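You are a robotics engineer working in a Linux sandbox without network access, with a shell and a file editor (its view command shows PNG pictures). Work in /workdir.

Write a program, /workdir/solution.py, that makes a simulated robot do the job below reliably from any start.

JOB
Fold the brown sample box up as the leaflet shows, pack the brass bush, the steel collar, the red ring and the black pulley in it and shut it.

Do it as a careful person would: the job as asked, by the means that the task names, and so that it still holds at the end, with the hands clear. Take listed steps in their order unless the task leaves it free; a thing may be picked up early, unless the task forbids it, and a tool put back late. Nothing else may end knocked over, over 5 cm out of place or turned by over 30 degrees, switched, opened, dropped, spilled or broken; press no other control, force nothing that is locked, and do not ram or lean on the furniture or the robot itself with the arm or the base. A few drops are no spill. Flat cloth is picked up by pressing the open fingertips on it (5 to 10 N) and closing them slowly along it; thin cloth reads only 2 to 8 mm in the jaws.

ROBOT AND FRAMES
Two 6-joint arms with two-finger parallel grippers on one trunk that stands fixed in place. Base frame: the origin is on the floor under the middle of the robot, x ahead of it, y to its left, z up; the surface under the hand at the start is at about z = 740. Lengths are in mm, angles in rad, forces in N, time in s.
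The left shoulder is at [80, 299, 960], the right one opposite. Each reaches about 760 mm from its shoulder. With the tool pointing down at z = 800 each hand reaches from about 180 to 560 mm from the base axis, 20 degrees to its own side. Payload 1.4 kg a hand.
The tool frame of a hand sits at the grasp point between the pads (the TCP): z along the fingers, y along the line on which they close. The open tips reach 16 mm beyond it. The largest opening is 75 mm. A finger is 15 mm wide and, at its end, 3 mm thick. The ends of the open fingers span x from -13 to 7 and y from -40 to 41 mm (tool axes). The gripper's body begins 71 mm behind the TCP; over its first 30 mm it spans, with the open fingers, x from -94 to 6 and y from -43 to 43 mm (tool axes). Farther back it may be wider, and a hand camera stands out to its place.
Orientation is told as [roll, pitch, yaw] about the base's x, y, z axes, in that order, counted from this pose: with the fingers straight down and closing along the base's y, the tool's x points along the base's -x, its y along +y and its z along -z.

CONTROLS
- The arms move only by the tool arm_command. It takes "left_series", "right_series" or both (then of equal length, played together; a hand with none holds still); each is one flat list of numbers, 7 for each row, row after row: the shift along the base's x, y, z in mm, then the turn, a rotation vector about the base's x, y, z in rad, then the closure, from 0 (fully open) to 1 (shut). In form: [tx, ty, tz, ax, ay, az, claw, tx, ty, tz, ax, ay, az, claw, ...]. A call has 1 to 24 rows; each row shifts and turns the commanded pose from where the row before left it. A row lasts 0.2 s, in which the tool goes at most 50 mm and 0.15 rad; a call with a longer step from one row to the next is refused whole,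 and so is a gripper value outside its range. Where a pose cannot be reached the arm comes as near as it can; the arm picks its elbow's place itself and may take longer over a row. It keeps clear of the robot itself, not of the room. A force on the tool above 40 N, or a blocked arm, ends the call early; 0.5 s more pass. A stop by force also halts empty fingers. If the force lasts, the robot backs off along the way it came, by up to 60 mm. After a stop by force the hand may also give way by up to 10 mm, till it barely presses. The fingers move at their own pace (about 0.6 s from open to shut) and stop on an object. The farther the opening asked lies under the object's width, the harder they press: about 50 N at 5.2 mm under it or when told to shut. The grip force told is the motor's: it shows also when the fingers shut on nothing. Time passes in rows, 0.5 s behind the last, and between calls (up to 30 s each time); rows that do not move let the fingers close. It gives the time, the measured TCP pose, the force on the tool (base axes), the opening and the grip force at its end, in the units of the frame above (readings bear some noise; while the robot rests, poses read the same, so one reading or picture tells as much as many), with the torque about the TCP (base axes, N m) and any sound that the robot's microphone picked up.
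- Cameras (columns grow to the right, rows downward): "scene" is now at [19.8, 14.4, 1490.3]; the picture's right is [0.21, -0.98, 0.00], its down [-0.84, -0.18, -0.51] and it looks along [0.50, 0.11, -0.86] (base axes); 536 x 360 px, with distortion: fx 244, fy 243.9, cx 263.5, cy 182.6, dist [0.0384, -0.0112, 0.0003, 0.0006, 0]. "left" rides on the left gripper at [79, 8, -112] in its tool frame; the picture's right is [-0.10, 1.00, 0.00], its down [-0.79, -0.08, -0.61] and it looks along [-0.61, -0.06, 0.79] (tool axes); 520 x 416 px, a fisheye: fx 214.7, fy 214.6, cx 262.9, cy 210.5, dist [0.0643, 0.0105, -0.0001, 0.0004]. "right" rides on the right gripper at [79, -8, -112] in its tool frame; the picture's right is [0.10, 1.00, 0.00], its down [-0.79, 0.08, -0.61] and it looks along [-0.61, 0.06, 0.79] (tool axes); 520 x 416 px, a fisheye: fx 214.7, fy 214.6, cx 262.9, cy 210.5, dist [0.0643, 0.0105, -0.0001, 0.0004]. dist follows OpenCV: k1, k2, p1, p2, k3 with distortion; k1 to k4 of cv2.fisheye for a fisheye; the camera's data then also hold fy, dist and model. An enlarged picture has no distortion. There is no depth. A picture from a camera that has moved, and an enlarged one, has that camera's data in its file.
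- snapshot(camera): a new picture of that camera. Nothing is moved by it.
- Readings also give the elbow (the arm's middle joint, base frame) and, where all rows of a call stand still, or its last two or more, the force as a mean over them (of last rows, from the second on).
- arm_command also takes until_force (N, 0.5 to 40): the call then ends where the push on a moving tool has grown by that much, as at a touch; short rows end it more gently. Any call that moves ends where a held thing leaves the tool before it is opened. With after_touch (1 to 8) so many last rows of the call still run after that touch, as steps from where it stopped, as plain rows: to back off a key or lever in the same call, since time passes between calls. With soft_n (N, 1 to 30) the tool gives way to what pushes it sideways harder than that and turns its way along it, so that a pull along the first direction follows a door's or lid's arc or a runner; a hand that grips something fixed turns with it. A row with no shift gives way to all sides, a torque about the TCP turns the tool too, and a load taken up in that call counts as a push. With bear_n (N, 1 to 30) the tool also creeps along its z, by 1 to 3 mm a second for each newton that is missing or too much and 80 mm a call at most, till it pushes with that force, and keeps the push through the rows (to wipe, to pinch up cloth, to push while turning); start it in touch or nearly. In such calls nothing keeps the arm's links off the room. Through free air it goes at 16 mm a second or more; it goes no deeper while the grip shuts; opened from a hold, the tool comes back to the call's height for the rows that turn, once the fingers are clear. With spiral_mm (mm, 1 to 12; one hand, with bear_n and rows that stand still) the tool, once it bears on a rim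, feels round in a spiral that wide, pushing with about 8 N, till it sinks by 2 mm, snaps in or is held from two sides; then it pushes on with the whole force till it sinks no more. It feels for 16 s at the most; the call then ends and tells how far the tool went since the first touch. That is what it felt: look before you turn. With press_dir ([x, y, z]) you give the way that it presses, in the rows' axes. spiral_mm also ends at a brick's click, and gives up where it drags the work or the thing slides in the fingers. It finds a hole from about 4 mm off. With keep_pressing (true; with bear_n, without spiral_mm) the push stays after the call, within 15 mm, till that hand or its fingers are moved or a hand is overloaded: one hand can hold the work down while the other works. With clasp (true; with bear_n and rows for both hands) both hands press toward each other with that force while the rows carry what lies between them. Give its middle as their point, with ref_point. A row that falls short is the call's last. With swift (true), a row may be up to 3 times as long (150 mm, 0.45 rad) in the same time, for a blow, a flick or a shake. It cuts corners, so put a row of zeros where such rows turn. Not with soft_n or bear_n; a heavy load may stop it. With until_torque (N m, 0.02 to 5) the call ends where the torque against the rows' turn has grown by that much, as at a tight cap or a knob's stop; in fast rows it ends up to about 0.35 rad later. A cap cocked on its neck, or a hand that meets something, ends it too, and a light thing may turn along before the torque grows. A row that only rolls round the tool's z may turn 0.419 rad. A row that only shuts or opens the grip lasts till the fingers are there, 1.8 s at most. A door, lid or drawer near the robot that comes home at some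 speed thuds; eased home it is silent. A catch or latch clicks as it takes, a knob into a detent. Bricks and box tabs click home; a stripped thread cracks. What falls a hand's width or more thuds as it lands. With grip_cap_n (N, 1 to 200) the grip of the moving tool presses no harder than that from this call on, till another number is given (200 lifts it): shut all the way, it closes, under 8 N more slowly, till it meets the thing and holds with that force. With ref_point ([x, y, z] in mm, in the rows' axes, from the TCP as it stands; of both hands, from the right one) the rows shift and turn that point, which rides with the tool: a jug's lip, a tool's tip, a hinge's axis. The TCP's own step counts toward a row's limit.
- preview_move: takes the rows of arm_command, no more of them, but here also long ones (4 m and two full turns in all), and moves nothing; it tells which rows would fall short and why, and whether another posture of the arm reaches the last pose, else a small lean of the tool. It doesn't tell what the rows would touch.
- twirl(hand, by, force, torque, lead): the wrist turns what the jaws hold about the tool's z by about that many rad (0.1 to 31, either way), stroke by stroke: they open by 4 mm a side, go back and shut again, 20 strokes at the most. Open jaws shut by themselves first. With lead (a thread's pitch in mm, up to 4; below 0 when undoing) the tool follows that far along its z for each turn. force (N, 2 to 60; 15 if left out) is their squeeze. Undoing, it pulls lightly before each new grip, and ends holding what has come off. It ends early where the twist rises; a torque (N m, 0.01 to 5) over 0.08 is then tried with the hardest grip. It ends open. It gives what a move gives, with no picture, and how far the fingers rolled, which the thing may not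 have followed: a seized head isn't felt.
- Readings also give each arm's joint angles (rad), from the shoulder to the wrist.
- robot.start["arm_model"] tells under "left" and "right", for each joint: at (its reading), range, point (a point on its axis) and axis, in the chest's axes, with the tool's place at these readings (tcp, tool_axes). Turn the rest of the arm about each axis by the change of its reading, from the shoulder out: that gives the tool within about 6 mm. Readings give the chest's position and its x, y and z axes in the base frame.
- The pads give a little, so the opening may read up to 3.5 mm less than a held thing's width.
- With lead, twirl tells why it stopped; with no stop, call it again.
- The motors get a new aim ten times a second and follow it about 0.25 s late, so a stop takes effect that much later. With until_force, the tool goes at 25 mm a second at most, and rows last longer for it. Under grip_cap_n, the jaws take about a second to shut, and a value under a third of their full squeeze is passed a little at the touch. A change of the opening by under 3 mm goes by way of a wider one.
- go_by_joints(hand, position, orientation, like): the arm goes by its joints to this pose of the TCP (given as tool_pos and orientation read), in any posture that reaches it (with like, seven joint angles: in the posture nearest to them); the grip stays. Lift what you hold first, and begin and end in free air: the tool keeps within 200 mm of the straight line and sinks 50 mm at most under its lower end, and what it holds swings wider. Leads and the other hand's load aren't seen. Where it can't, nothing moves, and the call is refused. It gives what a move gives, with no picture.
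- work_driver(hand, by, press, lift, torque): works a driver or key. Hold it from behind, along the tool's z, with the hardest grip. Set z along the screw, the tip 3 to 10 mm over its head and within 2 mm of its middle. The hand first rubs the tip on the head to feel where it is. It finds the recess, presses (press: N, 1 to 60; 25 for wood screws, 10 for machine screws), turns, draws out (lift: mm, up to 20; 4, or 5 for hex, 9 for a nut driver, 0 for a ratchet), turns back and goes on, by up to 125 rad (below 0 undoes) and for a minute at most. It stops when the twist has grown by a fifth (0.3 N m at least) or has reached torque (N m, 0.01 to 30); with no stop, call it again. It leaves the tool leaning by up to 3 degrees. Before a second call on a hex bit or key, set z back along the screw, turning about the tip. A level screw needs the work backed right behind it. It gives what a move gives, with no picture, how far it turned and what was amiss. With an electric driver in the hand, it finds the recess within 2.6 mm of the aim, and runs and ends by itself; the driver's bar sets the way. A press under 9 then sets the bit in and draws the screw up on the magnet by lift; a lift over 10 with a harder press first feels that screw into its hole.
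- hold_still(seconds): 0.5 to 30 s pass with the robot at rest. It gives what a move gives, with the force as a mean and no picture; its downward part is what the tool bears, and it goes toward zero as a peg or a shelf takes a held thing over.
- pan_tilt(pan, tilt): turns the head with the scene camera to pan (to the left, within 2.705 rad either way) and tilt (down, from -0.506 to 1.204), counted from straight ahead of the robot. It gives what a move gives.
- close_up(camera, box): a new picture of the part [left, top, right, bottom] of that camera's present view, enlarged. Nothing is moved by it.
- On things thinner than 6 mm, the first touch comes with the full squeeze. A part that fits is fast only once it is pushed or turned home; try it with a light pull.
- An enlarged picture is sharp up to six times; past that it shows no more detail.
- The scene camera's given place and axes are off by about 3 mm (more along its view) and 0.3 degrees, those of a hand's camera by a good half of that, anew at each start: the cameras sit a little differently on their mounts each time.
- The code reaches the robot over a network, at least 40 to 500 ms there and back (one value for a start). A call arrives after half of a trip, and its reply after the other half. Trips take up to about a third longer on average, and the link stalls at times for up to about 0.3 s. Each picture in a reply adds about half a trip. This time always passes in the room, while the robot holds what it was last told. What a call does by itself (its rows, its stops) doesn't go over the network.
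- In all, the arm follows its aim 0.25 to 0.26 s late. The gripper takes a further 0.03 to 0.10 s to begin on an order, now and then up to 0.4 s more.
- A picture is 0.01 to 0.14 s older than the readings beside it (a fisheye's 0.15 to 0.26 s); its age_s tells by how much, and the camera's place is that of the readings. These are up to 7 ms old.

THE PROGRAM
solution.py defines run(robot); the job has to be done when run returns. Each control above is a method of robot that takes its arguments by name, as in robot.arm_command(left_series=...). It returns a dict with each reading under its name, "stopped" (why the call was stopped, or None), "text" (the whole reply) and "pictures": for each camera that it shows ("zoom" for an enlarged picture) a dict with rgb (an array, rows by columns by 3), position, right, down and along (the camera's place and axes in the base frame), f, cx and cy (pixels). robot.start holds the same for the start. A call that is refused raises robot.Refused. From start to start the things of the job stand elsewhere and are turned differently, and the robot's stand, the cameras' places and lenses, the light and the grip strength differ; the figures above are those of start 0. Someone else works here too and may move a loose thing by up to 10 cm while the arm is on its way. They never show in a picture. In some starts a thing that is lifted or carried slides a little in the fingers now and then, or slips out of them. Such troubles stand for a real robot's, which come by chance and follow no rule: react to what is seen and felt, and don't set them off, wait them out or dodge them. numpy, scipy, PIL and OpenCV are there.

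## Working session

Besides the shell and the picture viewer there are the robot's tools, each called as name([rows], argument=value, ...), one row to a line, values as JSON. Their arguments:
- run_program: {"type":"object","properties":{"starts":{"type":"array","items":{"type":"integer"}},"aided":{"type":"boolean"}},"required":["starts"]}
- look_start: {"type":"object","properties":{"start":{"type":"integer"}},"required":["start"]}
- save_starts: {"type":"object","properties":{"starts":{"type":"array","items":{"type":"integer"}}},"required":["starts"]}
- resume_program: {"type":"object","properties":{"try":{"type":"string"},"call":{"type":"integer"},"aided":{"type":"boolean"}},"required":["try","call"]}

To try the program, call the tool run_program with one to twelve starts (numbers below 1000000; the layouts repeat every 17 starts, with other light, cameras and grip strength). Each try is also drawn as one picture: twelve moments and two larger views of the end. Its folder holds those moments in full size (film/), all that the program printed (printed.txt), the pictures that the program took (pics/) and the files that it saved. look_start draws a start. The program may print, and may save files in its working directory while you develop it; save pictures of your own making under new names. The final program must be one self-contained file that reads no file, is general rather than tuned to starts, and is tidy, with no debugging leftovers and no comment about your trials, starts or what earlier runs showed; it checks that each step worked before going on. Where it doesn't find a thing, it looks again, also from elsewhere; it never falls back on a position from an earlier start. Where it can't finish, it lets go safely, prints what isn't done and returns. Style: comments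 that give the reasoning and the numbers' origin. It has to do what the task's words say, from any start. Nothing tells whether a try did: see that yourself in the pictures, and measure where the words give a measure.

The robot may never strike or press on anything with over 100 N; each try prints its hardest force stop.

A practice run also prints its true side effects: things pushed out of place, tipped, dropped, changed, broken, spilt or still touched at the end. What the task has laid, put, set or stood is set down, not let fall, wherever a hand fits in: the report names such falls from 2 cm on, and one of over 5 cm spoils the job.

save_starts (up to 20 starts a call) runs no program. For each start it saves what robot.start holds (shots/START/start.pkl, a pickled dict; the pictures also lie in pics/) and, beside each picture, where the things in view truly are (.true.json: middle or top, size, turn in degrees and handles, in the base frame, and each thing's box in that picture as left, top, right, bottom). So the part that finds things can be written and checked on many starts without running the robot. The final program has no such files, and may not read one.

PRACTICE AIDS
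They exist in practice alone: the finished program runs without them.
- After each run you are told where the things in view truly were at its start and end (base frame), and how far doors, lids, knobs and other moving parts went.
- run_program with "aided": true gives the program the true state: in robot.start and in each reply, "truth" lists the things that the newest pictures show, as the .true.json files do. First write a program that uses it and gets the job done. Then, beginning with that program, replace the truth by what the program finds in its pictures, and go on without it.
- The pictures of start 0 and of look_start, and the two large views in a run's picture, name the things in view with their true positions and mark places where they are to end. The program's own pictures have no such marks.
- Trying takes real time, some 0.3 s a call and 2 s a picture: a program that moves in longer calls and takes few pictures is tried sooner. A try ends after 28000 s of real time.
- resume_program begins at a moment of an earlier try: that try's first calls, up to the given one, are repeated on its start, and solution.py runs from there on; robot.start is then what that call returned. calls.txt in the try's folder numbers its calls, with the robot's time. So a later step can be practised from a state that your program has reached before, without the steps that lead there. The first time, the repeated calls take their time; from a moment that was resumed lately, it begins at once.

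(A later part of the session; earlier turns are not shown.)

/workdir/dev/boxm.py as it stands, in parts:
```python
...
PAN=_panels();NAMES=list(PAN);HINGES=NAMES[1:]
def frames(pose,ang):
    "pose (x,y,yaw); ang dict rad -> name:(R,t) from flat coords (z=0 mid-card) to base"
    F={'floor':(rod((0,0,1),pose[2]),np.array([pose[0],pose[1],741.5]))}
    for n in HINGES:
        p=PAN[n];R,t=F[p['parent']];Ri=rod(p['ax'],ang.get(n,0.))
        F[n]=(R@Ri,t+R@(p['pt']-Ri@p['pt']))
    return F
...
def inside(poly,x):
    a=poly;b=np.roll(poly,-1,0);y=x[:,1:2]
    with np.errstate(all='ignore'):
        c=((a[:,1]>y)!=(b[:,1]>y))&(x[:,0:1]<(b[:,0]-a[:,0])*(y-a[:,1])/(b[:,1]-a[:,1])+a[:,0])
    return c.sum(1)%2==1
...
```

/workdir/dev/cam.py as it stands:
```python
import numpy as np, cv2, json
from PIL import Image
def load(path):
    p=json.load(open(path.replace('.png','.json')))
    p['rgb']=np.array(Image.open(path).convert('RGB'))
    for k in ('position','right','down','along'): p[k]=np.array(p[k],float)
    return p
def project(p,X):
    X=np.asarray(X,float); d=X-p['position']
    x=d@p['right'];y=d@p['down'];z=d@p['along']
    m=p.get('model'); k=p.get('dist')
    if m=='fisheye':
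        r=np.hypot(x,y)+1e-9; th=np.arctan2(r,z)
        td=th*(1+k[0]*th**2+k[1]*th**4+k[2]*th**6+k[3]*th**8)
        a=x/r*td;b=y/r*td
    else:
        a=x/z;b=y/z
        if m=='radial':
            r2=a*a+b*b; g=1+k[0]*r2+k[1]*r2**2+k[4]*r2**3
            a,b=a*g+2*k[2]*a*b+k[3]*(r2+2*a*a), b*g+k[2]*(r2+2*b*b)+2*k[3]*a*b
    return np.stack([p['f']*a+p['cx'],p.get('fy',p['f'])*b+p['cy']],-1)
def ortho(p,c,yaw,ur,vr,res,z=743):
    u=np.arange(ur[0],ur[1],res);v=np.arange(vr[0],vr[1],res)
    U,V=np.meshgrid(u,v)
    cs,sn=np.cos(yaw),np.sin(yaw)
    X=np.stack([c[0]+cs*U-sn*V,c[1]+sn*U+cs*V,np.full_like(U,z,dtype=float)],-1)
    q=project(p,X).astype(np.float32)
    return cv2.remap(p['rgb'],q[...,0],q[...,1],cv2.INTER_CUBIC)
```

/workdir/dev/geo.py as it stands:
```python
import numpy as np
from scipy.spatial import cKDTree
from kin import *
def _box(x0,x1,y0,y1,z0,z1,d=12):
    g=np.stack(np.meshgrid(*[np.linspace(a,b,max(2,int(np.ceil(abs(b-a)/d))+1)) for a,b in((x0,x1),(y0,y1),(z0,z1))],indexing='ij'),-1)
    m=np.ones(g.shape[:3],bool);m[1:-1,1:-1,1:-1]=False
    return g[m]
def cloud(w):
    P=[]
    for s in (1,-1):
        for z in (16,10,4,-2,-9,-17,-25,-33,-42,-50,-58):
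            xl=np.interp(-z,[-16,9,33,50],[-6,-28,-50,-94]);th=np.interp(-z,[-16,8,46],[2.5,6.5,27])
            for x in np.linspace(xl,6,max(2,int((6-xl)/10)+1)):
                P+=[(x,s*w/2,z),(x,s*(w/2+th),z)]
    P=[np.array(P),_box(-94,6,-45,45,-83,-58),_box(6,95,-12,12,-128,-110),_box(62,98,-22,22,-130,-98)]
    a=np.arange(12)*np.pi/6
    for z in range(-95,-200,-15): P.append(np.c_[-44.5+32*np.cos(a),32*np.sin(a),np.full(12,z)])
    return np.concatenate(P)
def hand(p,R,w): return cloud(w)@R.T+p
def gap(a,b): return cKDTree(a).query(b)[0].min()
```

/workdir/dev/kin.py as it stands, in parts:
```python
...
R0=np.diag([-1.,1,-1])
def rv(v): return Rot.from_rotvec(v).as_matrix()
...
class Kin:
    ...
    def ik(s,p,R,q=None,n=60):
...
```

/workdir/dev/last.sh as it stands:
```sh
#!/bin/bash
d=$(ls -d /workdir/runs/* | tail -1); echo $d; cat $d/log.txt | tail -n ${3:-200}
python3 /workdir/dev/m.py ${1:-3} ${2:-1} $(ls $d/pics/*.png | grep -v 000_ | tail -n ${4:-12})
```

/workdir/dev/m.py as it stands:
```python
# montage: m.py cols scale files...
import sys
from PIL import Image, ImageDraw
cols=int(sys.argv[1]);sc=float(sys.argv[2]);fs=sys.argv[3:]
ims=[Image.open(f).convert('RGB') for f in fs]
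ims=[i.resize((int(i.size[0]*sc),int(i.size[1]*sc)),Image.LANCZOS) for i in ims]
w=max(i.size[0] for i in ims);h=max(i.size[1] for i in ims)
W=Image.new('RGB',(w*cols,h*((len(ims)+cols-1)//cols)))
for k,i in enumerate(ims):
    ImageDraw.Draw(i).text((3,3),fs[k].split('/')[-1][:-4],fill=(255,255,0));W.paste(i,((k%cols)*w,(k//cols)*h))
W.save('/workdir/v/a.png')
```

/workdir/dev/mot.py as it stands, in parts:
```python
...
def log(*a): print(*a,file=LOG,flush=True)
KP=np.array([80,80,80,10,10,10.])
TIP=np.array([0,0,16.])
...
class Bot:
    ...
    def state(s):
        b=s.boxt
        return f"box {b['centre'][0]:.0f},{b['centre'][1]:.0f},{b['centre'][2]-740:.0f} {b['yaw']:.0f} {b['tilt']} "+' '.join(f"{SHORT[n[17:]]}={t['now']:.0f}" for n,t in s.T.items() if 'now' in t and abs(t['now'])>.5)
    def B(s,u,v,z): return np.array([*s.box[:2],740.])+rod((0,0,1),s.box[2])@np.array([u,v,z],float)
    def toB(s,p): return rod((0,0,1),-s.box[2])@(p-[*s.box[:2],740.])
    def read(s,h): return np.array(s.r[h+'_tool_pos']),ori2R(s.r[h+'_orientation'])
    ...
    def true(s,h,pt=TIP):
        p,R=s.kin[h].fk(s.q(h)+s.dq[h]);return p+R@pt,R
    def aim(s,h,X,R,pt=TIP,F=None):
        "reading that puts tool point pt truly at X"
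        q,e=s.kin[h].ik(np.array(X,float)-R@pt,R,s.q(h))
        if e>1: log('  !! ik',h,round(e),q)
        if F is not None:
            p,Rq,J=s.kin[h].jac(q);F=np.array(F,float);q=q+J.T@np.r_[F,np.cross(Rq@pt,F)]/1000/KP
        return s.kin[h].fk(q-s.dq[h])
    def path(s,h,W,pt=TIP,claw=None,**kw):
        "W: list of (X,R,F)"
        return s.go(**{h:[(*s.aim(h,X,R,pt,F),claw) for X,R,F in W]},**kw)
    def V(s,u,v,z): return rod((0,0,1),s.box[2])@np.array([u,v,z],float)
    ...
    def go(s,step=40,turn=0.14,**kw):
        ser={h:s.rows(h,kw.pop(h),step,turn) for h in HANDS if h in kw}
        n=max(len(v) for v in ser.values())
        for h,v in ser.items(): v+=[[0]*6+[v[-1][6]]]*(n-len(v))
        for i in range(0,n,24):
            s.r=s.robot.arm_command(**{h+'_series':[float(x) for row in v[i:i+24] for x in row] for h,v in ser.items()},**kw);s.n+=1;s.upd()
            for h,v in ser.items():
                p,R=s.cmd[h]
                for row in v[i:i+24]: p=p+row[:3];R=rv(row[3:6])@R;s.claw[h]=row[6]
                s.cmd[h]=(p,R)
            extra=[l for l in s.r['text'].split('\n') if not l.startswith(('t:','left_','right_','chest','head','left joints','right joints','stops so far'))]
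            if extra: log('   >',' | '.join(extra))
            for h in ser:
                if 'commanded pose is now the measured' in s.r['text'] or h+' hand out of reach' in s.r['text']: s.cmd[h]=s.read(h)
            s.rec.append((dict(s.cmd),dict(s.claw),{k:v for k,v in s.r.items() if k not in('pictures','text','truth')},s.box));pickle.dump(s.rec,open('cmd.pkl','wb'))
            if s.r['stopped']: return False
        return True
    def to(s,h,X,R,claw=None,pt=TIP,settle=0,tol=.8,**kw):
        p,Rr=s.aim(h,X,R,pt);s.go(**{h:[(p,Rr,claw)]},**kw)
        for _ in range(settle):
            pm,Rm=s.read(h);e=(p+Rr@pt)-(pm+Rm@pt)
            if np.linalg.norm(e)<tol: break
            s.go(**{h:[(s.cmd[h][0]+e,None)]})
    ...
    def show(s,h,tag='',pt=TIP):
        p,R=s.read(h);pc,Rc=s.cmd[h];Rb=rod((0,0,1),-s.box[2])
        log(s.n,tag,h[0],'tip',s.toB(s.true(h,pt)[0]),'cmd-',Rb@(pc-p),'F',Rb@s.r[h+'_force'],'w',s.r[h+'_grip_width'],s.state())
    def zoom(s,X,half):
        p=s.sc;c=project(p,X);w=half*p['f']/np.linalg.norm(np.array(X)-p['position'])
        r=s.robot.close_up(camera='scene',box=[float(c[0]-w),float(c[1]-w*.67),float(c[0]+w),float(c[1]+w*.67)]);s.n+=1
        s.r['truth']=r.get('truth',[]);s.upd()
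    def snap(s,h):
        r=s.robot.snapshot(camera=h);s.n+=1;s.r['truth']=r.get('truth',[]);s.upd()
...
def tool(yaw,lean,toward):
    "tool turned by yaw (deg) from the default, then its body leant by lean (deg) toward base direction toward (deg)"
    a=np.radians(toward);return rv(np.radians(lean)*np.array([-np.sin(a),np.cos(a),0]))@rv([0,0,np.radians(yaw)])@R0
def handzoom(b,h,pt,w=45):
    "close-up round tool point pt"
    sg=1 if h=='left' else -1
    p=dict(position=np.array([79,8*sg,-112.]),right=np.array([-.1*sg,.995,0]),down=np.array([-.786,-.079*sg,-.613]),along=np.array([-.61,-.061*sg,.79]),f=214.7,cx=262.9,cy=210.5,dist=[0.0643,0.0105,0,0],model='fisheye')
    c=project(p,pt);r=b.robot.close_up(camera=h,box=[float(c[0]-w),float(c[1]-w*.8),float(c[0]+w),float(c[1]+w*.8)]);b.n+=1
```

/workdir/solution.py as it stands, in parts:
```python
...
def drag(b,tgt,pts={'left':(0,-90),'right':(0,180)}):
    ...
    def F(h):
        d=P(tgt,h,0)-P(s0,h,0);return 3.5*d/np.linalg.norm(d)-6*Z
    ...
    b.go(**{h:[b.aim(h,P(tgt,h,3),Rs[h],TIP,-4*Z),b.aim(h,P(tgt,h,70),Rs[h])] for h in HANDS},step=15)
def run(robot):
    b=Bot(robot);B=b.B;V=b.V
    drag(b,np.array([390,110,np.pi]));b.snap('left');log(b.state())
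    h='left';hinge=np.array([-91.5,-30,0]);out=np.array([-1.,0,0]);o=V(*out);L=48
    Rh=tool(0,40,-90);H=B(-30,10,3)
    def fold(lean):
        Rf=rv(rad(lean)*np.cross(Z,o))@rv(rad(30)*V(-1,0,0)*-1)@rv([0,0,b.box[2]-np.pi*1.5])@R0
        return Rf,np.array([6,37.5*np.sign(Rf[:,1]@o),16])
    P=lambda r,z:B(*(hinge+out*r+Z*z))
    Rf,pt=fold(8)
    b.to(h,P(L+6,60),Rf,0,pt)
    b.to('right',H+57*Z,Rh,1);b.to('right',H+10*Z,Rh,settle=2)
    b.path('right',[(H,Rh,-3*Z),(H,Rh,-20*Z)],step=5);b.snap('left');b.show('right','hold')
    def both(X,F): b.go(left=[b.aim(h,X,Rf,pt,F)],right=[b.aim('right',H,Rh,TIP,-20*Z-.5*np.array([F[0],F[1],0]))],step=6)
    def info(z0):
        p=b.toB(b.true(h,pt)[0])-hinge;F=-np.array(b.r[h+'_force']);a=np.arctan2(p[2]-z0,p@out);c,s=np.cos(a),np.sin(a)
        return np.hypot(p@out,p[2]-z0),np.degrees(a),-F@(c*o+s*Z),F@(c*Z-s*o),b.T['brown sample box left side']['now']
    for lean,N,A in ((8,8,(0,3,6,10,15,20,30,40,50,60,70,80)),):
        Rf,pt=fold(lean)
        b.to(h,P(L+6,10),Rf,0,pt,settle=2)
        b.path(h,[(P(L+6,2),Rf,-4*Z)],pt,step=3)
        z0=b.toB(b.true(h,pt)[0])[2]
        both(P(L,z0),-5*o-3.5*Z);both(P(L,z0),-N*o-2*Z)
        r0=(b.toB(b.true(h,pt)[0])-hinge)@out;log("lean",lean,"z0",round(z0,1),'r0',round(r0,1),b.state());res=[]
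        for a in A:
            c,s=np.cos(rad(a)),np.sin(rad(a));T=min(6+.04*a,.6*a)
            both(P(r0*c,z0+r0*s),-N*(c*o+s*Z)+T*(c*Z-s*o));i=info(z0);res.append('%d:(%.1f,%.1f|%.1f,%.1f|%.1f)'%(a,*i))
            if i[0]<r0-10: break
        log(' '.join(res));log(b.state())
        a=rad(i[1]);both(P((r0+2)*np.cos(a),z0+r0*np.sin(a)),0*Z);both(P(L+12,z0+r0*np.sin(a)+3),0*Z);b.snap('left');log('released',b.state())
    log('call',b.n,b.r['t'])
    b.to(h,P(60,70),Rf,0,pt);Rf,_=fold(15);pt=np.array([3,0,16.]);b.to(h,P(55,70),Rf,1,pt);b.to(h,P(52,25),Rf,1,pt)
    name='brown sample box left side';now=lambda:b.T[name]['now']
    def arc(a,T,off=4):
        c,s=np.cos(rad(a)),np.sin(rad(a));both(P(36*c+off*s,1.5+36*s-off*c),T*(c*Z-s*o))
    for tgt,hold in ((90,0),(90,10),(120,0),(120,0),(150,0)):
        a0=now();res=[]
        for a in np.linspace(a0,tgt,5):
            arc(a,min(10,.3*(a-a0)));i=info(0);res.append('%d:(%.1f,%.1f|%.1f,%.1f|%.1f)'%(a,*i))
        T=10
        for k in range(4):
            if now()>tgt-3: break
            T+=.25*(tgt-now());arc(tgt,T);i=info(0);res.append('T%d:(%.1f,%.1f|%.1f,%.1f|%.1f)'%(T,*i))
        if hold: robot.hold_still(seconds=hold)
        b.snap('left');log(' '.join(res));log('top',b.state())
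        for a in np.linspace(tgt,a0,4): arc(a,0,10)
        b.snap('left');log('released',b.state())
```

```bash
cd /workdir; dev/last.sh 5 .6 200 10
```

```text
/workdir/runs/017_start0
box 403,116,2 176 0 
12 hold r tip [-25.1  15.7  -3.2] cmd- [ 37.2  67.1 -97.8] F [ 0.6  1.  22.1] w 0.0 box 403,116,1 176 0 
lean 8 z0 -0.5 r0 38.0 box 403,116,1 176 0 
0:(38.5,1.3|10.6,-0.7|0.0) 3:(38.5,2.8|6.8,1.2|1.2) 6:(38.7,6.5|8.4,2.3|3.6) 10:(39.5,16.3|7.2,4.9|11.2) 15:(40.0,21.6|9.5,6.7|14.9) 20:(39.7,22.9|10.4,7.5|16.0) 30:(39.9,32.8|7.7,6.5|25.3) 40:(22.1,115.9|-0.7,-1.3|8.6)
box 403,116,1 176 0 s-=9
released box 403,116,1 176 0 s-=9
call 29 48.8
  !! ik left 39 [ 0.2  1.5  0.1  1.5  1.  -1.4]
  !! ik left 37 [ 0.2  1.4  0.4  1.4  1.  -1.4]
  !! ik left 19 [ 0.2  1.4  0.5  1.4  1.  -1.4]
  !! ik left 21 [ 0.2  1.3  0.5  1.4  1.  -1.4]
  !! ik left 11 [ 0.2  1.5  0.2  1.5  1.  -1.4]
   > left hand out of reach, approached as far as the arm can: row 4 (row 4: joint 4 at its end (1 is at the shoulder); short by 3.0 mm and 0.035 rad)
   > left hand out of reach, approached as far as the arm can: row 7 (row 7: joint 4 at its end (1 is at the shoulder); short by 4.0 mm and 0.035 rad)
   > left hand out of reach, approached as far as the arm can: row 2 (row 2: joint 4 at its end (1 is at the shoulder); short by 5.0 mm and 0.035 rad)
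   > left hand out of reach, approached as far as the arm can: row 2 (row 2: joint 4 at its end (1 is at the shoulder); short by 6.0 mm and 0.035 rad)
   > left hand out of reach, approached as far as the arm can: row 1 (row 1: joint 4 at its end (1 is at the shoulder); short by 4.0 mm and 0.017 rad)
   > left hand out of reach, approached as far as the arm can: row 1 (row 1: joint 4 at its end (1 is at the shoulder); short by 4.0 mm and 0.017 rad)
   > left hand out of reach, approached as far as the arm can: row 1 (row 1: joint 4 at its end (1 is at the shoulder); short by 5.0 mm and 0.035 rad)
   > left hand out of reach, approached as far as the arm can: row 1 (row 1: joint 4 at its end (1 is at the shoulder); short by 5.0 mm and 0.035 rad)
   > left hand out of reach, approached as far as the arm can: row 1 (row 1: joint 4 at its end (1 is at the shoulder); short by 4.0 mm and 0.035 rad)
   > left hand out of reach, approached as far as the arm can: row 1 (row 1: joint 4 at its end (1 is at the shoulder); short by 5.0 mm and 0.052 rad)
   > left hand out of reach, approached as far as the arm can: row 1 (row 1: joint 4 at its end (1 is at the shoulder); short by 5.0 mm and 0.052 rad)
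   > left hand out of reach, approached as far as the arm can: row 1 (row 1: joint 4 at its end (1 is at the shoulder); short by 6.0 mm and 0.052 rad)
0:(42.7,5.5|3.9,-5.7|-0.0) 22:(32.5,51.9|1.4,3.6|6.4) 45:(78.0,28.6|-5.6,-1.9|6.4) 67:(51.4,39.6|-1.8,1.2|6.5) 90:(35.2,117.3|-1.3,1.4|6.5) T30:(50.5,135.1|-0.5,-0.2|6.5) T51:(60.7,139.8|0.1,-3.3|6.5) T72:(66.2,140.7|-0.8,-1.1|6.5) T93:(74.1,142.8|0.4,-1.2|6.6)
top box 410,114,1 176 0 fe-=1 s-=7 be-=1
   > left hand out of reach, approached as far as the arm can: row 11 (row 11: joint 4 at its end (1 is at the shoulder); short by 8.0 mm and 0.017 rad)
   > stopped in row 11 (right hand): the arm was blocked; the commanded pose is now the measured one
  !! ik left 7 [ 0.2  1.5  0.2  1.5  1.  -1.4]
   > stopped in row 8 (left hand): the force on the tool passed its limit at 40 N (the readings are from after the stop); the commanded pose is now the measured one
  !! ik left 4 [ 0.2  1.5  0.2  1.5  1.  -1.4]
   > stopped in row 5 (left hand): the force on the tool passed its limit at 40 N (the readings are from after the stop); the commanded pose is now the measured one
  !! ik left 10 [ 0.2  1.5  0.3  1.5  1.  -1.4]
   > stopped in row 10 (left hand): the force on the tool passed its limit at 40 N (the readings are from after the stop); the commanded pose is now the measured one
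released box 393,124,2 176 0 fe-=1 s-=7 be-=1
  !! ik left 2 [ 0.2  1.5  0.2  1.5  1.  -1.4]
   > stopped in row 7 (left hand): the force on the tool passed its limit at 40 N (the readings are from after the stop); the commanded pose is now the measured one
  !! ik left 15 [ 0.2  1.5  0.3  1.5  1.  -1.4]
   > stopped in row 5 (left hand): the force on the tool passed its limit at 40 N (the readings are from after the stop); the commanded pose is now the measured one
   > left hand out of reach, approached as far as the arm can: row 4 (row 4: joint 4 at its end (1 is at the shoulder); short by 3.0 mm and 0.017 rad)
   > left hand out of reach, approached as far as the arm can: row 1 (row 1: joint 4 at its end (1 is at the shoulder); short by 4.0 mm and 0.017 rad)
   > left hand out of reach, approached as far as the arm can: row 1 (row 1: joint 4 at its end (1 is at the shoulder); short by 3.0 mm and 0.017 rad)
   > left hand out of reach, approached as far as the arm can: row 1 (row 1: joint 4 at its end (1 is at the shoulder); short by 5.0 mm and 0.035 rad)
   > left hand out of reach, approached as far as the arm can: row 1 (row 1: joint 4 at its end (1 is at the shoulder); short by 5.0 mm and 0.035 rad)
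   > left hand out of reach, approached as far as the arm can: row 1 (row 1: joint 4 at its end (1 is at the shoulder); short by 6.0 mm and 0.052 rad)
   > left hand out of reach, approached as far as the arm can: row 1 (row 1: joint 4 at its end (1 is at the shoulder); short by 6.0 mm and 0.052 rad)
   > left hand out of reach, approached as far as the arm can: row 1 (row 1: joint 4 at its end (1 is at the shoulder); short by 6.0 mm and 0.052 rad)
7:(76.0,9.9|-3.1,-3.9|7.3) 27:(70.2,7.5|1.1,-2.9|7.3) 48:(45.9,57.4|-0.5,-0.6|7.3) 69:(38.7,111.1|-2.5,3.8|7.3) 90:(72.9,147.2|-1.9,0.2|7.3) T30:(69.2,145.6|-1.6,-0.2|7.3) T51:(86.6,152.6|-1.3,-1.1|7.3) T72:(95.4,153.4|-1.6,-0.5|7.3) T92:(104.0,155.3|-4.1,-0.1|7.4)
top box 413,113,1 175 0 s-=7 be-=1
  !! ik left 19 [ 0.2  1.4  0.2  1.5  1.  -1.4]
   > stopped in row 21 (right hand): the arm was blocked; the commanded pose is now the measured one
  !! ik left 51 [ 0.2  1.4  0.4  1.5  1.  -1.4]
   > stopped in row 24 (right hand): the arm was blocked; the commanded pose is now the measured one
  !! ik left 27 [ 0.2  1.4  0.5  1.4  1.  -1.4]
   > stopped in row 24 (right hand): the arm was blocked; the commanded pose is now the measured one
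  !! ik left 12 [ 0.2  1.4  0.6  1.3  1.  -1.4]
   > stopped in row 24 (right hand): the arm was blocked; the commanded pose is now the measured one
released box 408,121,1 176 0 s-=3 be-=1
  !! ik left 13 [ 0.2  1.6  0.   1.5  1.  -1.4]
   > stopped in row 9 (left hand): the force on the tool passed its limit at 40 N (the readings are from after the stop); the commanded pose is now the measured one
  !! ik left 27 [ 0.2  1.3  0.5  1.4  1.  -1.4]
  !! ik left 24 [ 0.2  1.4  0.4  1.5  1.  -1.4]
   > left hand out of reach, approached as far as the arm can: row 5 (row 5: joint 4 at its end (1 is at the shoulder); short by 5.0 mm and 0.035 rad)
   > left hand out of reach, approached as far as the arm can: row 4 (row 4: joint 4 at its end (1 is at the shoulder); short by 4.0 mm and 0.035 rad)
   > left hand out of reach, approached as far as the arm can: row 3 (row 3: joint 4 at its end (1 is at the shoulder); short by 5.0 mm and 0.035 rad)
   > left hand out of reach, approached as far as the arm can: row 2 (row 2: joint 4 at its end (1 is at the shoulder); short by 4.0 mm and 0.035 rad)
   > left hand out of reach, approached as far as the arm can: row 1 (row 1: joint 4 at its end (1 is at the shoulder); short by 5.0 mm and 0.035 rad)
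   > left hand out of reach, approached as far as the arm can: row 1 (row 1: joint 4 at its end (1 is at the shoulder); short by 5.0 mm and 0.035 rad)
   > left hand out of reach, approached as far as the arm can: row 1 (row 1: joint 4 at its end (1 is at the shoulder); short by 6.0 mm and 0.052 rad)
   > left hand out of reach, approached as far as the arm can: row 1 (row 1: joint 4 at its end (1 is at the shoulder); short by 6.0 mm and 0.052 rad)
   > left hand out of reach, approached as far as the arm can: row 1 (row 1: joint 4 at its end (1 is at the shoulder); short by 6.0 mm and 0.105 rad)
   > left hand out of reach, approached as far as the arm can: row 1 (row 1: joint 4 at its end (1 is at the shoulder); short by 6.0 mm and 0.105 rad)
2:(67.7,18.7|-5.9,-4.9|0.3) 32:(52.5,49.0|-0.1,1.5|6.1) 61:(55.4,38.9|0.1,2.0|6.1) 90:(48.0,65.9|-0.7,0.1|6.1) 120:(120.8,170.0|-2.2,-1.8|6.1) T38:(136.8,171.8|-0.0,-1.5|6.1) T66:(141.4,171.2|-0.3,-0.9|6.1) T95:(145.6,171.3|-1.1,-0.4|6.1) T123:(152.3,171.3|-0.3,-1.0|6.1)
top box 414,115,1 175 0 s-=6 be-=1
   > stopped in row 19 (right hand): the arm was blocked; the commanded pose is now the measured one
  !! ik left 36 [ 0.2  1.4  0.4  1.5  1.  -1.4]
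   > stopped in row 24 (right hand): the arm was blocked; the commanded pose is now the measured one
  !! ik left 25 [ 0.2  1.3  0.5  1.4  1.  -1.4]
   > stopped in row 24 (right hand): the arm was blocked; the commanded pose is now the measured one
  !! ik left 16 [ 0.2  1.6  0.1  1.5  1.  -1.4]
   > stopped in row 11 (left hand): the force on the tool passed its limit at 40 N (the readings are from after the stop); the commanded pose is now the measured one
released box 416,122,2 174 0 s-=2
  !! ik left 18 [ 0.2  1.4  0.5  1.3  1.  -1.4]
   > stopped in row 24 (right hand): the arm was blocked; the commanded pose is now the measured one
  !! ik left 17 [ 0.2  1.3  0.6  1.3  1.  -1.4]
   > stopped in row 24 (right hand): the arm was blocked; the commanded pose is now the measured one
  !! ik left 14 [ 0.2  1.6  0.   1.5  1.  -1.4]
   > stopped in row 16 (left hand): the arm was blocked; the commanded pose is now the measured one
  !! ik left 10 [ 0.2  1.5  0.   1.5  1.  -1.4]
   > left hand out of reach, approached as far as the arm can: row 4 (row 4: joint 4 at its end (1 is at the shoulder); short by 5.0 mm and 0.035 rad)
   > left hand out of reach, approached as far as the arm can: row 1 (row 1: joint 4 at its end (1 is at the shoulder); short by 5.0 mm and 0.052 rad)
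   > left hand out of reach, approached as far as the arm can: row 1 (row 1: joint 4 at its end (1 is at the shoulder); short by 4.0 mm and 0.035 rad)
   > left hand out of reach, approached as far as the arm can: row 1 (row 1: joint 4 at its end (1 is at the shoulder); short by 5.0 mm and 0.07 rad)
   > left hand out of reach, approached as far as the arm can: row 1 (row 1: joint 4 at its end (1 is at the shoulder); short by 5.0 mm and 0.07 rad)
   > left hand out of reach, approached as far as the arm can: row 13 (row 13: joint 4 at its end (1 is at the shoulder); short by 2.0 mm and 0.052 rad)
1:(27.9,14.9|-2.4,0.1|3.5) 31:(29.0,96.0|0.8,0.5|5.6) 60:(24.7,8.4|1.2,1.2|5.7) 90:(19.9,20.3|-24.5,-10.0|1.2) 120:(54.0,164.8|-3.1,-0.5|5.7) T38:(76.5,169.6|-3.5,-0.5|5.7) T67:(78.5,169.2|-0.8,-1.7|5.7) T95:(83.7,168.6|-2.0,-1.2|5.7) T124:(131.6,140.5|0.5,1.2|6.0)
top box 470,64,1 167 0 s-=6
  !! ik left 36 [ 0.3  1.4  0.4  1.4  1.  -1.3]
   > stopped in row 9 (right hand): the arm was blocked (hand on the other arm); the commanded pose is now the measured one
  !! ik left 29 [ 0.2  1.3  0.6  1.3  1.  -1.4]
   > stopped in row 24 (right hand): the arm was blocked (hand on something outside); the commanded pose is now the measured one
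  !! ik left 41 [ 0.2  1.6  0.   1.5  1.  -1.4]
   > stopped in row 14 (left hand): the force on the tool passed its limit at 40 N (the readings are from after the stop); the commanded pose is now the measured one
  !! ik left 56 [ 0.2  1.4  0.6  1.3  1.  -1.4]
   > stopped in row 24 (right hand): the arm was blocked (hand on something outside); the commanded pose is now the measured one
released box 449,117,1 168 0 s-=6
  !! ik left 46 [ 0.2  1.6  0.   1.5  1.  -1.4]
   > stopped in row 8 (left hand): the force on the tool passed its limit at 40 N (the readings are from after the stop); the commanded pose is now the measured one
  !! ik left 40 [ 0.2  1.3  0.5  1.3  1.  -1.4]
  !! ik left 27 [ 0.2  1.3  0.6  1.3  1.  -1.4]
  !! ik left 19 [ 0.2  1.5  0.   1.5  1.  -1.4]
  !! ik left 14 [ 0.2  1.5  0.3  1.5  1.  -1.4]
   > stopped in row 3 (left hand): the force on the tool passed its limit at 40 N (the readings are from after the stop); the commanded pose is now the measured one
  !! ik left 10 [ 0.2  1.5  0.2  1.5  1.  -1.4]
   > left hand out of reach, approached as far as the arm can: row 20 (row 20: joint 4 at its end (1 is at the shoulder); short by 4.0 mm and 0.035 rad)
   > left hand out of reach, approached as far as the arm can: row 4 (row 4: joint 4 at its end (1 is at the shoulder); short by 4.0 mm and 0.035 rad)
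  !! ik left 42 [ 0.2  1.4  0.4  1.5  1.  -1.4]
   > left hand out of reach, approached as far as the arm can: row 2 (row 2: joint 4 at its end (1 is at the shoulder); short by 4.0 mm and 0.035 rad)
   > left hand out of reach, approached as far as the arm can: row 4 (row 4: joint 4 at its end (1 is at the shoulder); short by 4.0 mm and 0.035 rad)
   > left hand out of reach, approached as far as the arm can: row 2 (row 2: joint 4 at its end (1 is at the shoulder); short by 5.0 mm and 0.035 rad)
  !! ik left 30 [ 0.2  1.3  0.5  1.4  1.  -1.4]
   > stopped in row 19 (left hand): the force on the tool passed its limit at 40 N (the readings are from after the stop); the commanded pose is now the measured one
  !! ik left 38 [ 0.2  1.4  0.5  1.5  1.  -1.4]
   > left hand out of reach, approached as far as the arm can: row 2 (row 2: joint 4 at its end (1 is at the shoulder); short by 5.0 mm and 0.105 rad)
6:(24.9,54.5|-2.1,-0.9|6.0) 42:(49.7,113.6|0.8,-2.0|6.0) 78:(63.7,149.2|4.8,-3.3|6.0) 114:(45.5,56.3|2.0,-15.2|6.1) 150:(30.2,50.9|2.2,3.4|5.9) T46:(39.8,177.4|-5.3,9.2|5.9) T82:(79.8,179.5|-6.1,10.4|5.9) T118:(240.1,179.3|1.8,3.1|5.9) T154:(230.0,180.0|13.9,21.4|6.0)
top box 471,112,1 167 0 fe+=1 be+=1 s-=6
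  !! ik left 37 [ 0.2  1.4  0.4  1.4  1.  -1.4]
   > left hand out of reach, approached as far as the arm can: row 10 (row 10: joint 4 at its end (1 is at the shoulder); short by 8.0 mm and 0.017 rad)
  !! ik left 29 [ 0.2  1.3  0.5  1.4  1.  -1.4]
  !! ik left 41 [ 0.2  1.6  0.   1.5  1.  -1.4]
  !! ik left 50 [ 0.2  1.4  0.5  1.3  1.  -1.4]
released box 453,133,1 162 0 fe+=1 be+=1 s-=6
```

View /workdir/v/a.png

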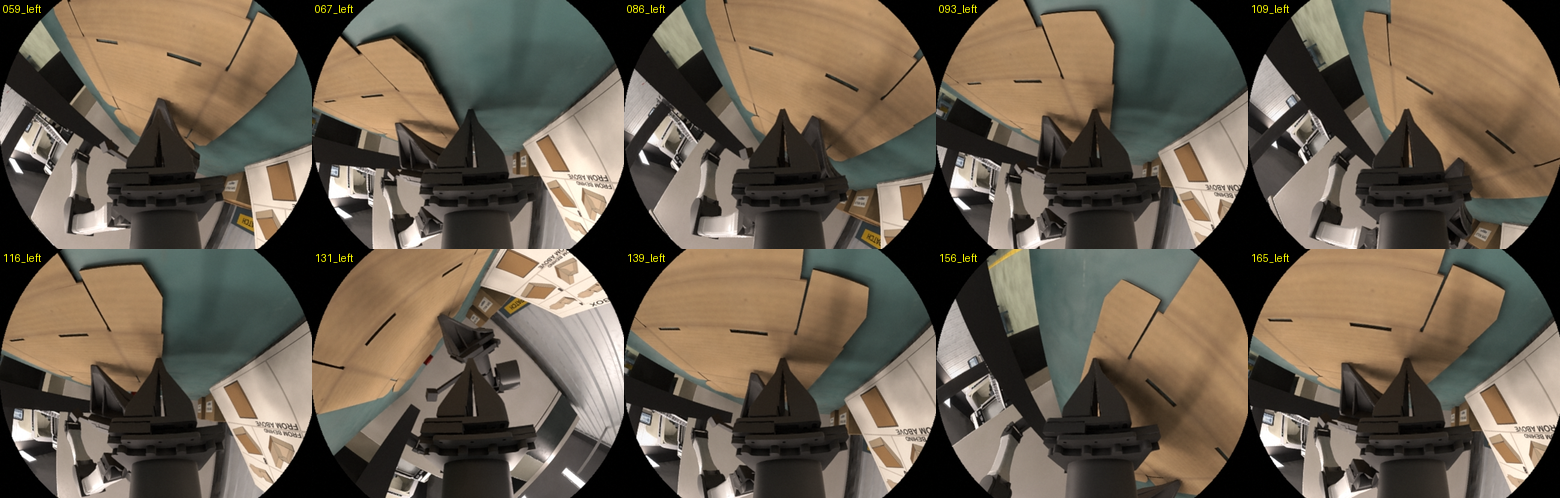

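```bash
cd /workdir
python3 - <<'E'
s=open('/workdir/dev/mot.py').read()
s=s.replace("if e>1: log('  !! ik',h,round(e),q)","if e>1: log('  !! ik',h,round(e),q);raise SystemError('ik')")
s=s.replace("if extra: log('   >',' | '.join(extra))","if extra: log('   >',' | '.join(extra)[:200])\n            if 'out of reach' in s.r['text'] or (s.r['stopped'] and not kw): raise SystemError('stop')")
open('/workdir/dev/mot.py','w').write(s)
s=open('/workdir/solution.py').read()
s=s[:s.index('def run(robot)')]+'''def run(robot):
    b=Bot(robot);B=b.B;V=b.V
    if b.r['t']<1: drag(b,np.array([350,120,np.pi]));b.snap('left');log(b.state())
    h='left';hinge=np.array([-91.5,-35,0]);out=np.array([-1.,0,0]);o=V(*out);L=48
    Rh=tool(0,40,-90);H=B(-30,15,3)
    Rf=rv(rad(8)*np.cross(Z,o))@rv(rad(30)*V(1,0,0))@rv([0,0,b.box[2]-np.pi*1.5])@R0;pt=np.array([6,37.5*np.sign(Rf[:,1]@o),16])
    P=lambda r,z:B(*(hinge+out*r+Z*z))
    name='brown sample box left side';now=lambda:b.T[name]['now']
    def both(X,F): b.go(left=[b.aim(h,X,Rf,pt,F)],right=[b.aim('right',H,Rh,TIP,-20*Z-.7*np.array([F[0],F[1],0]))],step=6)
    def info():
        p=b.toB(b.true(h,pt)[0])-hinge;F=-np.array(b.r[h+'_force']);a=rad(now());c,s=np.cos(a),np.sin(a)
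        return p@out,p[2],-F@(c*o+s*Z),F@(c*Z-s*o),now()
    def arc(a,N,T,dz):
        c,s=np.cos(rad(a)),np.sin(rad(a));F=-N*(c*o+s*Z)+T*(c*Z-s*o);both(P(46*c,dz+46*s)+F*.6,F);res.append('%d:(%.0f,%.0f|%.1f,%.1f|%.1f)'%(a,*info()))
    def touch():
        b.to(h,P(L+4,10),Rf,0,pt,settle=2);b.path(h,[(P(L+4,2),Rf,-4*Z)],pt,step=3)
        both(P(L-3,0),-5*o-3.5*Z);both(P(L-5,0),-8*o-2*Z)
    if b.r['t']<25:
        b.to(h,P(L+6,60),Rf,0,pt)
        b.to('right',H+57*Z,Rh,1);b.to('right',H+10*Z,Rh,settle=2)
        b.path('right',[(H,Rh,-3*Z),(H,Rh,-20*Z)],step=5);b.snap('left');b.show('right','hold')
        touch();res=[]
        for a in (0,3,6,10,15,20,25):
            arc(a,9,min(.158*a+1.75,.35*a),0)
            if now()>18: break
        arc(6,5,1,0);both(P(L+6,8),0*Z);log(*res);log(b.state(),'t',b.r['t'])
    touch();a0=now();dz=-46*np.sin(rad(a0));res=[];dT=0
    for tgt,hold in ((60,0),(90,0),(90,15),(120,0),(150,0),(170,0)):
        a0=now();res=[]
        for a in np.linspace(a0,tgt,int((tgt-a0)/10)+2)[1:]:
            T=min(.158*a+1.75,.35*(a-a0))
            arc(a,np.interp(a,[45,90],[9,3]),min(25,T+dT),dz*np.cos(rad(min(a,90))));dT=np.clip(dT+.08*(a-now()),-15,6)
            if now()<a-25: log(*res);raise SystemError('slip')
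        if hold: robot.hold_still(seconds=hold)
        b.snap('left');log(*res);top=now();res=[]
        for a in np.linspace(top,top*.55-5,4)[1:]: arc(a,1,max(0,.2*(a-top*.55+5)),dz*np.cos(rad(min(a,90))))
        for k in range(4):
            a1=now();a-=7;arc(a,0,0,dz*np.cos(rad(min(a,90))))
            if abs(now()-a1)<.5: break
        log(*res);log('TOP',top,'dT',round(dT,1),'released',b.state())
'''
open('/workdir/solution.py','w').write(s)
E
sed -i 's/cat $d\/log.txt | tail -n ${3:-200}/cat $d\/log.txt | tail -n ${3:-40} | cut -c1-600/' dev/last.sh
```

```text
(no output)
```

run_program(starts=[0], aided=true)

```text
start 0: the program crashed; ended at 87 s after 51 calls; force stops 0; side effects: sample box is still touched; picture: runs/018_start0/film.png
truly, at the start (base frame, mm): brown sample box middle [463.0, 143.0, 741.0], turned 170.0 degrees; brass bush middle [308.0, 502.0, 750.0], turned 49.0 degrees; brown sample box inside top [463.0, 141.0, 743.0], turned 170.0 degrees; steel collar middle [524.0, -161.0, 748.0], turned 71.0 degrees; red ring middle [423.0, -233.0, 749.0], turned 56.0 degrees; black pulley middle [324.0, 431.0, 749.0], turned 2.0 degrees; brown sample box right lid wing middle [325.0, -35.0, 741.0], turned to 0.0 degrees (shut 90.0, open 0.0); brown sample box right front ear middle [367.0, 264.0, 741.0], turned to -0.0 degrees (shut 90.0, open 0.0); brown sample box right back ear middle [332.0, 64.0, 741.0], turned to 0.0 degrees (shut 90.0, open 0.0); brown sample box right side middle [349.0, 163.0, 741.0], turned to 0.0 degrees (shut 90.0, open 0.0); brown sample box lid middle [429.0, -50.0, 741.0], turned to 0.0 degrees (shut 90.0, open 0.0); brown sample box lid flap middle [413.0, -140.0, 741.0],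 turned to 0.0 degrees (shut 90.0, open 0.0); brown sample box wall top middle [485.0, 269.0, 741.0], turned to -0.0 degrees (shut 90.0, open 0.0); brown sample box front wall middle [480.0, 242.0, 741.0], turned to -0.0 degrees (shut 90.0, open 0.0); brown sample box inner wall middle [490.0, 296.0, 741.0], turned to 0.0 degrees (shut 90.0, open 0.0); brown sample box back wall middle [446.0, 44.0, 741.0], turned to -0.0 degrees (shut 90.0, open 0.0)
truly, at the end (base frame, mm): brown sample box middle [349.0, 55.0, 741.0], turned -130.0 degrees; brass bush middle [308.0, 502.0, 750.0], turned 49.0 degrees; brown sample box inside top [350.0, 54.0, 743.0], turned -130.0 degrees; steel collar middle [595.0, -161.0, 748.0], turned 30.0 degrees; black pulley middle [324.0, 431.0, 749.0], turned 2.0 degrees; brown sample box left side middle [419.0, 139.0, 758.0], turned to 44.0 degrees (shut 90.0, open 0.0); brown sample box inner wall middle [230.0, 155.0, 742.0], turned to 0.0 degrees (shut 90.0, open 0.0); brown sample box wall top middle [251.0, 138.0, 742.0], turned to 0.1 degrees (shut 90.0, open 0.0); brown sample box left back ear middle [496.0, 75.0, 757.0], turned to -4.0 degrees (shut 90.0, open 0.0); brown sample box back wall middle [426.0, -10.0, 741.0], turned to 0.1 degrees (shut 90.0, open 0.0); brown sample box front wall middle [272.0, 120.0, 742.0], turned to 0.6 degrees (shut 90.0, open 0.0); brown sample box left front ear middle [338.0, 200.0, 763.0], turned to 14.2 degrees (shut 90.0, open 0.0); brown sample box right front ear middle [196.0, 33.0, 742.0], turned to 0.4 degrees (shut 90.0, open 0.0); brown sample box right side middle [274.0, -33.0, 742.0], turned to 0.8 degrees (shut 90.0, open 0.0); brown sample box left lid wing middle [569.0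, 7.0, 742.0], turned to 0.1 degrees (shut 90.0, open 0.0); brown sample box lid middle [499.0, -71.0, 742.0], turned to -0.1 degrees (shut 90.0, open 0.0)
truly, parts that move: brown sample box right lid wing turns from 90 (shut) to 0 (open) degrees: 0 at the start, 0 to 0.1 on the way, 0.1 at the end; brown sample box right front ear turns from 90 (shut) to 0 (open) degrees: -0 at the start, -0 to 0.4 on the way, 0.4 at the end; brown sample box right back ear turns from 90 (shut) to 0 (open) degrees: 0 at the start, 0 to 0.4 on the way, 0.4 at the end; brown sample box right side turns from 90 (shut) to 0 (open) degrees: 0 at the start, 0 to 0.8 on the way, 0.8 at the end; brown sample box lid turns from 90 (shut) to 0 (open) degrees: 0 at the start, -0.3 to 0 on the way, -0.1 at the end; brown sample box lid flap turns from 90 (shut) to 0 (open) degrees: 0 at the start, 0 to 0.2 on the way, 0.2 at the end; brown sample box wall top turns from 90 (shut) to 0 (open) degrees: -0 at the start, -0 to 0.2 on the way, 0.1 at the end; brown sample box front wall turns from 90 (shut) to 0 (open) degrees: -0 at the start, -0 to 0.6 on the way, 0.6 at the end
Traceback (most recent call last):
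  File "solution.py", line 46, in run
    if now()<a-25: log(*res);raise SystemError('slip')
                             ^^^^^^^^^^^^^^^^^^^^^^^^^
SystemError: slip
```

```bash
cd /workdir; dev/last.sh 5 .6 40 5
```

```text
/workdir/runs/018_start0
box 373,125,2 174 0 
12 hold r tip [-26.   22.2  -2.8] cmd- [ 34.   70.5 -92.9] F [ 0.5  2.  20.8] w 0.0 box 373,126,1 174 0 
0:(38,0|11.7,0.0|0.0) 3:(38,0|9.4,0.8|0.1) 6:(38,3|8.9,1.7|2.8) 10:(38,7|9.9,3.2|7.4) 15:(37,12|11.0,4.2|12.7) 20:(37,15|10.0,6.7|16.8) 25:(35,19|8.2,4.4|22.4) 6:(40,8|3.2,1.3|8.4)
box 372,126,1 174 0 s-=6 t 47.6
15:(37,7|10.2,4.1|14.4) 24:(33,18|8.3,4.8|27.4) 33:(29,26|9.5,4.2|39.1) 42:(21,31|10.3,7.7|50.6) 51:(20,31|9.6,10.2|50.9) 60:(18,32|8.5,13.8|52.1)
42:(26,31|0.0,1.1|47.8) 33:(32,24|-1.5,-2.3|36.8) 23:(37,14|1.0,0.3|26.9) 16:(41,10|-1.3,-2.2|26.8)
TOP 52.1 dT -0.7 released box 370,125,1 175 0 s-=27
35:(19,13|7.1,4.4|50.0) 44:(19,14|6.4,7.5|50.3) 53:(18,17|3.7,11.2|53.7) 62:(14,20|2.2,10.5|59.1) 71:(12,24|2.2,9.4|66.5) 80:(4,28|2.1,12.8|81.6) 90:(-51,37|0.3,1.1|44.0)
```

```bash
cd /workdir; cat >> dev/geo.py <<'E'
from boxm import PAN,frames,inside
def _fill(n):
    p=PAN[n]['poly'];lo,hi=p.min(0),p.max(0)
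    g=np.stack(np.meshgrid(np.arange(lo[0]+1,hi[0],7),np.arange(lo[1]+1,hi[1],7)),-1).reshape(-1,2)
    e=np.concatenate([np.linspace(a,b,int(np.linalg.norm(b-a)/6)+2) for a,b in zip(p,np.roll(p,-1,0))])
    g=np.r_[g[inside(p,g)],e];return np.c_[g,np.zeros(len(g))]
FILL={n:_fill(n) for n in PAN}
def panels(pose,ang,names):
    F=frames(pose,ang);return np.concatenate([FILL[n]@F[n][0].T+F[n][1] for n in names])
E
cat > dev/t5.py <<'E'
import sys,pickle;sys.path.insert(0,'dev')
from geo import *
np.set_printoptions(precision=2,suppress=True,linewidth=170)
st=pickle.load(open('shots/0/start.pkl','rb'));K={h:Kin(st['arm_model'][h],np.array(st['chest position'])) for h in('left','right')}
def tl(yaw,lx,ly): return rv(np.radians([-ly,lx,0]))@rv([0,0,np.radians(yaw)])@R0
xc,yc=373,125
R=rv(np.radians([0,8,0]))@rv(np.radians([-30,0,0]))@rv([0,0,-np.pi/2])@R0;pt=np.array([6,37.5*np.sign(R[0,1]),16])
A=np.concatenate([hand(np.array([xc+91.5+46*np.cos(a),yc+35,741+46*np.sin(a)])-R@pt,R,75) for a in np.radians(np.arange(0,171,20))])
S=np.concatenate([panels((xc,yc,np.pi),{'side-':a},['side-','fear-','bear-']) for a in np.radians(np.arange(20,171,15))])
for yaw in (60,90,120,150):
  for lx,ly in ((0,-40),(-15,-40),(-30,-30),(0,-30)):
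    Rh=tl(yaw,lx,ly);ph=np.array([xc+15,yc-15,743])-Rh@[0,0,16];q,e=K['right'].ik(ph,Rh,np.array([-.7,1,.8,1.2,1.5,0]))
    H=hand(ph,Rh,0);print('hold',yaw,lx,ly,q,round(e),'gap',round(gap(A,H)),round(gap(S,H)),'low',round(H[H.shape[0]//3:,2].min()))
E
python3 dev/t5.py
```

```text
hold 60 0 -40 [ 0.74  0.94  1.49  0.2   1.08 -0.17] 0 gap 1 11 low 769
hold 60 -15 -40 [ 0.82  0.82  1.76 -0.15  1.31 -0.13] 0 gap 2 23 low 759
hold 60 -30 -30 [ 0.94  0.81  1.81 -0.21  1.68 -0.14] 0 gap 1 25 low 759
hold 60 0 -30 [ 0.79  1.    1.27  0.48  1.21 -0.19] 0 gap 1 17 low 793
hold 90 0 -40 [ 0.78  0.89  1.58  0.15  1.1  -0.66] 0 gap 1 16 low 767
hold 90 -15 -40 [ 0.86  0.8   1.82 -0.2   1.34 -0.62] 0 gap 1 27 low 759
hold 90 -30 -30 [ 0.99  0.82  1.83 -0.23  1.71 -0.63] 0 gap 2 28 low 770
hold 90 0 -30 [ 0.83  0.95  1.36  0.42  1.23 -0.67] 0 gap 1 22 low 793
hold 120 0 -40 [ 0.81  0.84  1.69  0.06  1.11 -1.15] 0 gap 1 16 low 769
hold 120 -15 -40 [ 0.9   0.79  1.9  -0.27  1.36 -1.12] 0 gap 1 25 low 771
hold 120 -30 -30 [ 1.03  0.83  1.89 -0.3   1.73 -1.13] 0 gap 2 25 low 767
hold 120 0 -30 [ 0.85  0.89  1.5   0.34  1.24 -1.17] 0 gap 0 23 low 793
hold 150 0 -40 [ 0.76  0.85  2.21 -0.44  1.12  2.06] 513 gap 5 15 low 773
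hold 150 -15 -40 [ 0.85  0.96  2.28 -0.79  1.37  2.06] 521 gap 17 24 low 767
hold 150 -30 -30 [ 0.97  0.98  2.27 -0.81  1.72  2.06] 519 gap 15 24 low 752
hold 150 0 -30 [ 0.8   0.76  2.14 -0.15  1.24  2.06] 509 gap 2 22 low 786
```

```bash
cd /workdir
python3 - <<'E'
s=open('/workdir/dev/mot.py').read()
s=s.replace("def aim(s,h,X,R,pt=TIP,F=None):","def aim(s,h,X,R,pt=TIP,F=None,M=0):").replace("np.cross(Rq@pt,F)]/1000/KP","np.cross(Rq@pt,F)+M*1000]/1000/KP")
s=s.replace("(s.r['stopped'] and not kw)","(s.r['stopped'] and 'until_force' not in kw)")
open('/workdir/dev/mot.py','w').write(s)
s=open('/workdir/solution.py').read()
open('/workdir/dev/exp018.py','w').write(s)
s=s[:s.index('def run(robot)')]+'''def roll(b,h,name,hinge,out,L,yaw,A,Fd=22,Mk=1.):
    B=b.B;V=b.V;hinge=np.array([*hinge,0.]);out=np.array([*out,0.]);o=V(*out);ax=np.cross(o,Z)
    H=B(*hinge);P=lambda r,z:H+o*r+Z*z;now=lambda:b.T['brown sample box '+name]['now']
    Rb=rv([0,0,np.arctan2(o[1],o[0])+yaw*np.pi/2])@R0;sg=np.sign(Rb[:,1]@o);Rt=lambda a:rv(rad(a)*ax)@Rb
    pin=lambda w:np.array([0,-sg*w/2,16]);d=75-L-4
    b.to(h,P(-d,50),Rt(-4),0,pin(75),grip_cap_n=200);b.to(h,P(-d,14),Rt(-4),0,pin(75),settle=2);handzoom(b,h,[0,sg*20,16],70)
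    b.go(**{h:[b.aim(h,P(-d,3),Rt(-3),pin(75),-4*Z)]},step=3)
    b.go(**{h:[b.aim(h,P(-d,3),Rt(-3),pin(75),-Fd*Z,-.3*ax)]},step=8)
    b.go(**{h:[(None,None,1),(None,None,1),(None,None,1),(None,None,1),(None,None,1)]},grip_cap_n=10);handzoom(b,h,[0,sg*20,16],70)
    log('w',b.r[h+'_grip_width'],b.r[h+'_grip_force'],b.r[h+'_force']);res=[]
    for a in A:
        w=b.r[h+'_grip_width'];th=a*1.45;M=Mk*.048*min(.158*th+1.75,.35*th) if a>0 else 0
        b.go(**{h:[b.aim(h,P(-d,3),Rt(a),pin(w),-Fd*Z,M*ax)]},step=6,turn=.03,grip_cap_n=12)
        Rm=b.true(h)[1];res.append('%d:(%.0f w%.1f F%.0f,%.0f M%.2f|%.1f)'%(a,np.degrees(np.arcsin(sg*Rm[2,1])),b.r[h+'_grip_width'],np.array(b.r[h+'_force'])@o,b.r[h+'_force'][2],np.array(b.r[h+'_moment'])@ax,now()))
        if b.r[h+'_grip_width']<30: break
    log(*res);log(b.state());b.snap(h);b.zoom(B(0,0,0),200)
    w=b.r[h+'_grip_width'];b.go(**{h:[b.aim(h,P(-d,3),Rt(a),pin(w),-6*Z)]},step=10)
    b.go(**{h:[(*b.aim(h,P(-d-5,8),Rt(a),pin(75)),0)]},step=5,grip_cap_n=200);b.to(h,P(-d-20,80),Rt(a),0,pin(75));b.snap(h);log('released',b.state(),b.r['t'])
def run(robot):
    b=Bot(robot);B=b.B;V=b.V
    if b.r['t']<1: drag(b,np.array([350,120,np.pi]));b.snap('left');log(b.state())
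    b.to('right',[300,-300,900],R0)
    roll(b,'left','left side',(-91.5,0),(-1,0),48,-1,(0,3,6,10,15,20,25,30,35,40,45,50))
'''
open('/workdir/solution.py','w').write(s)
E
```

```text
(no output)
```

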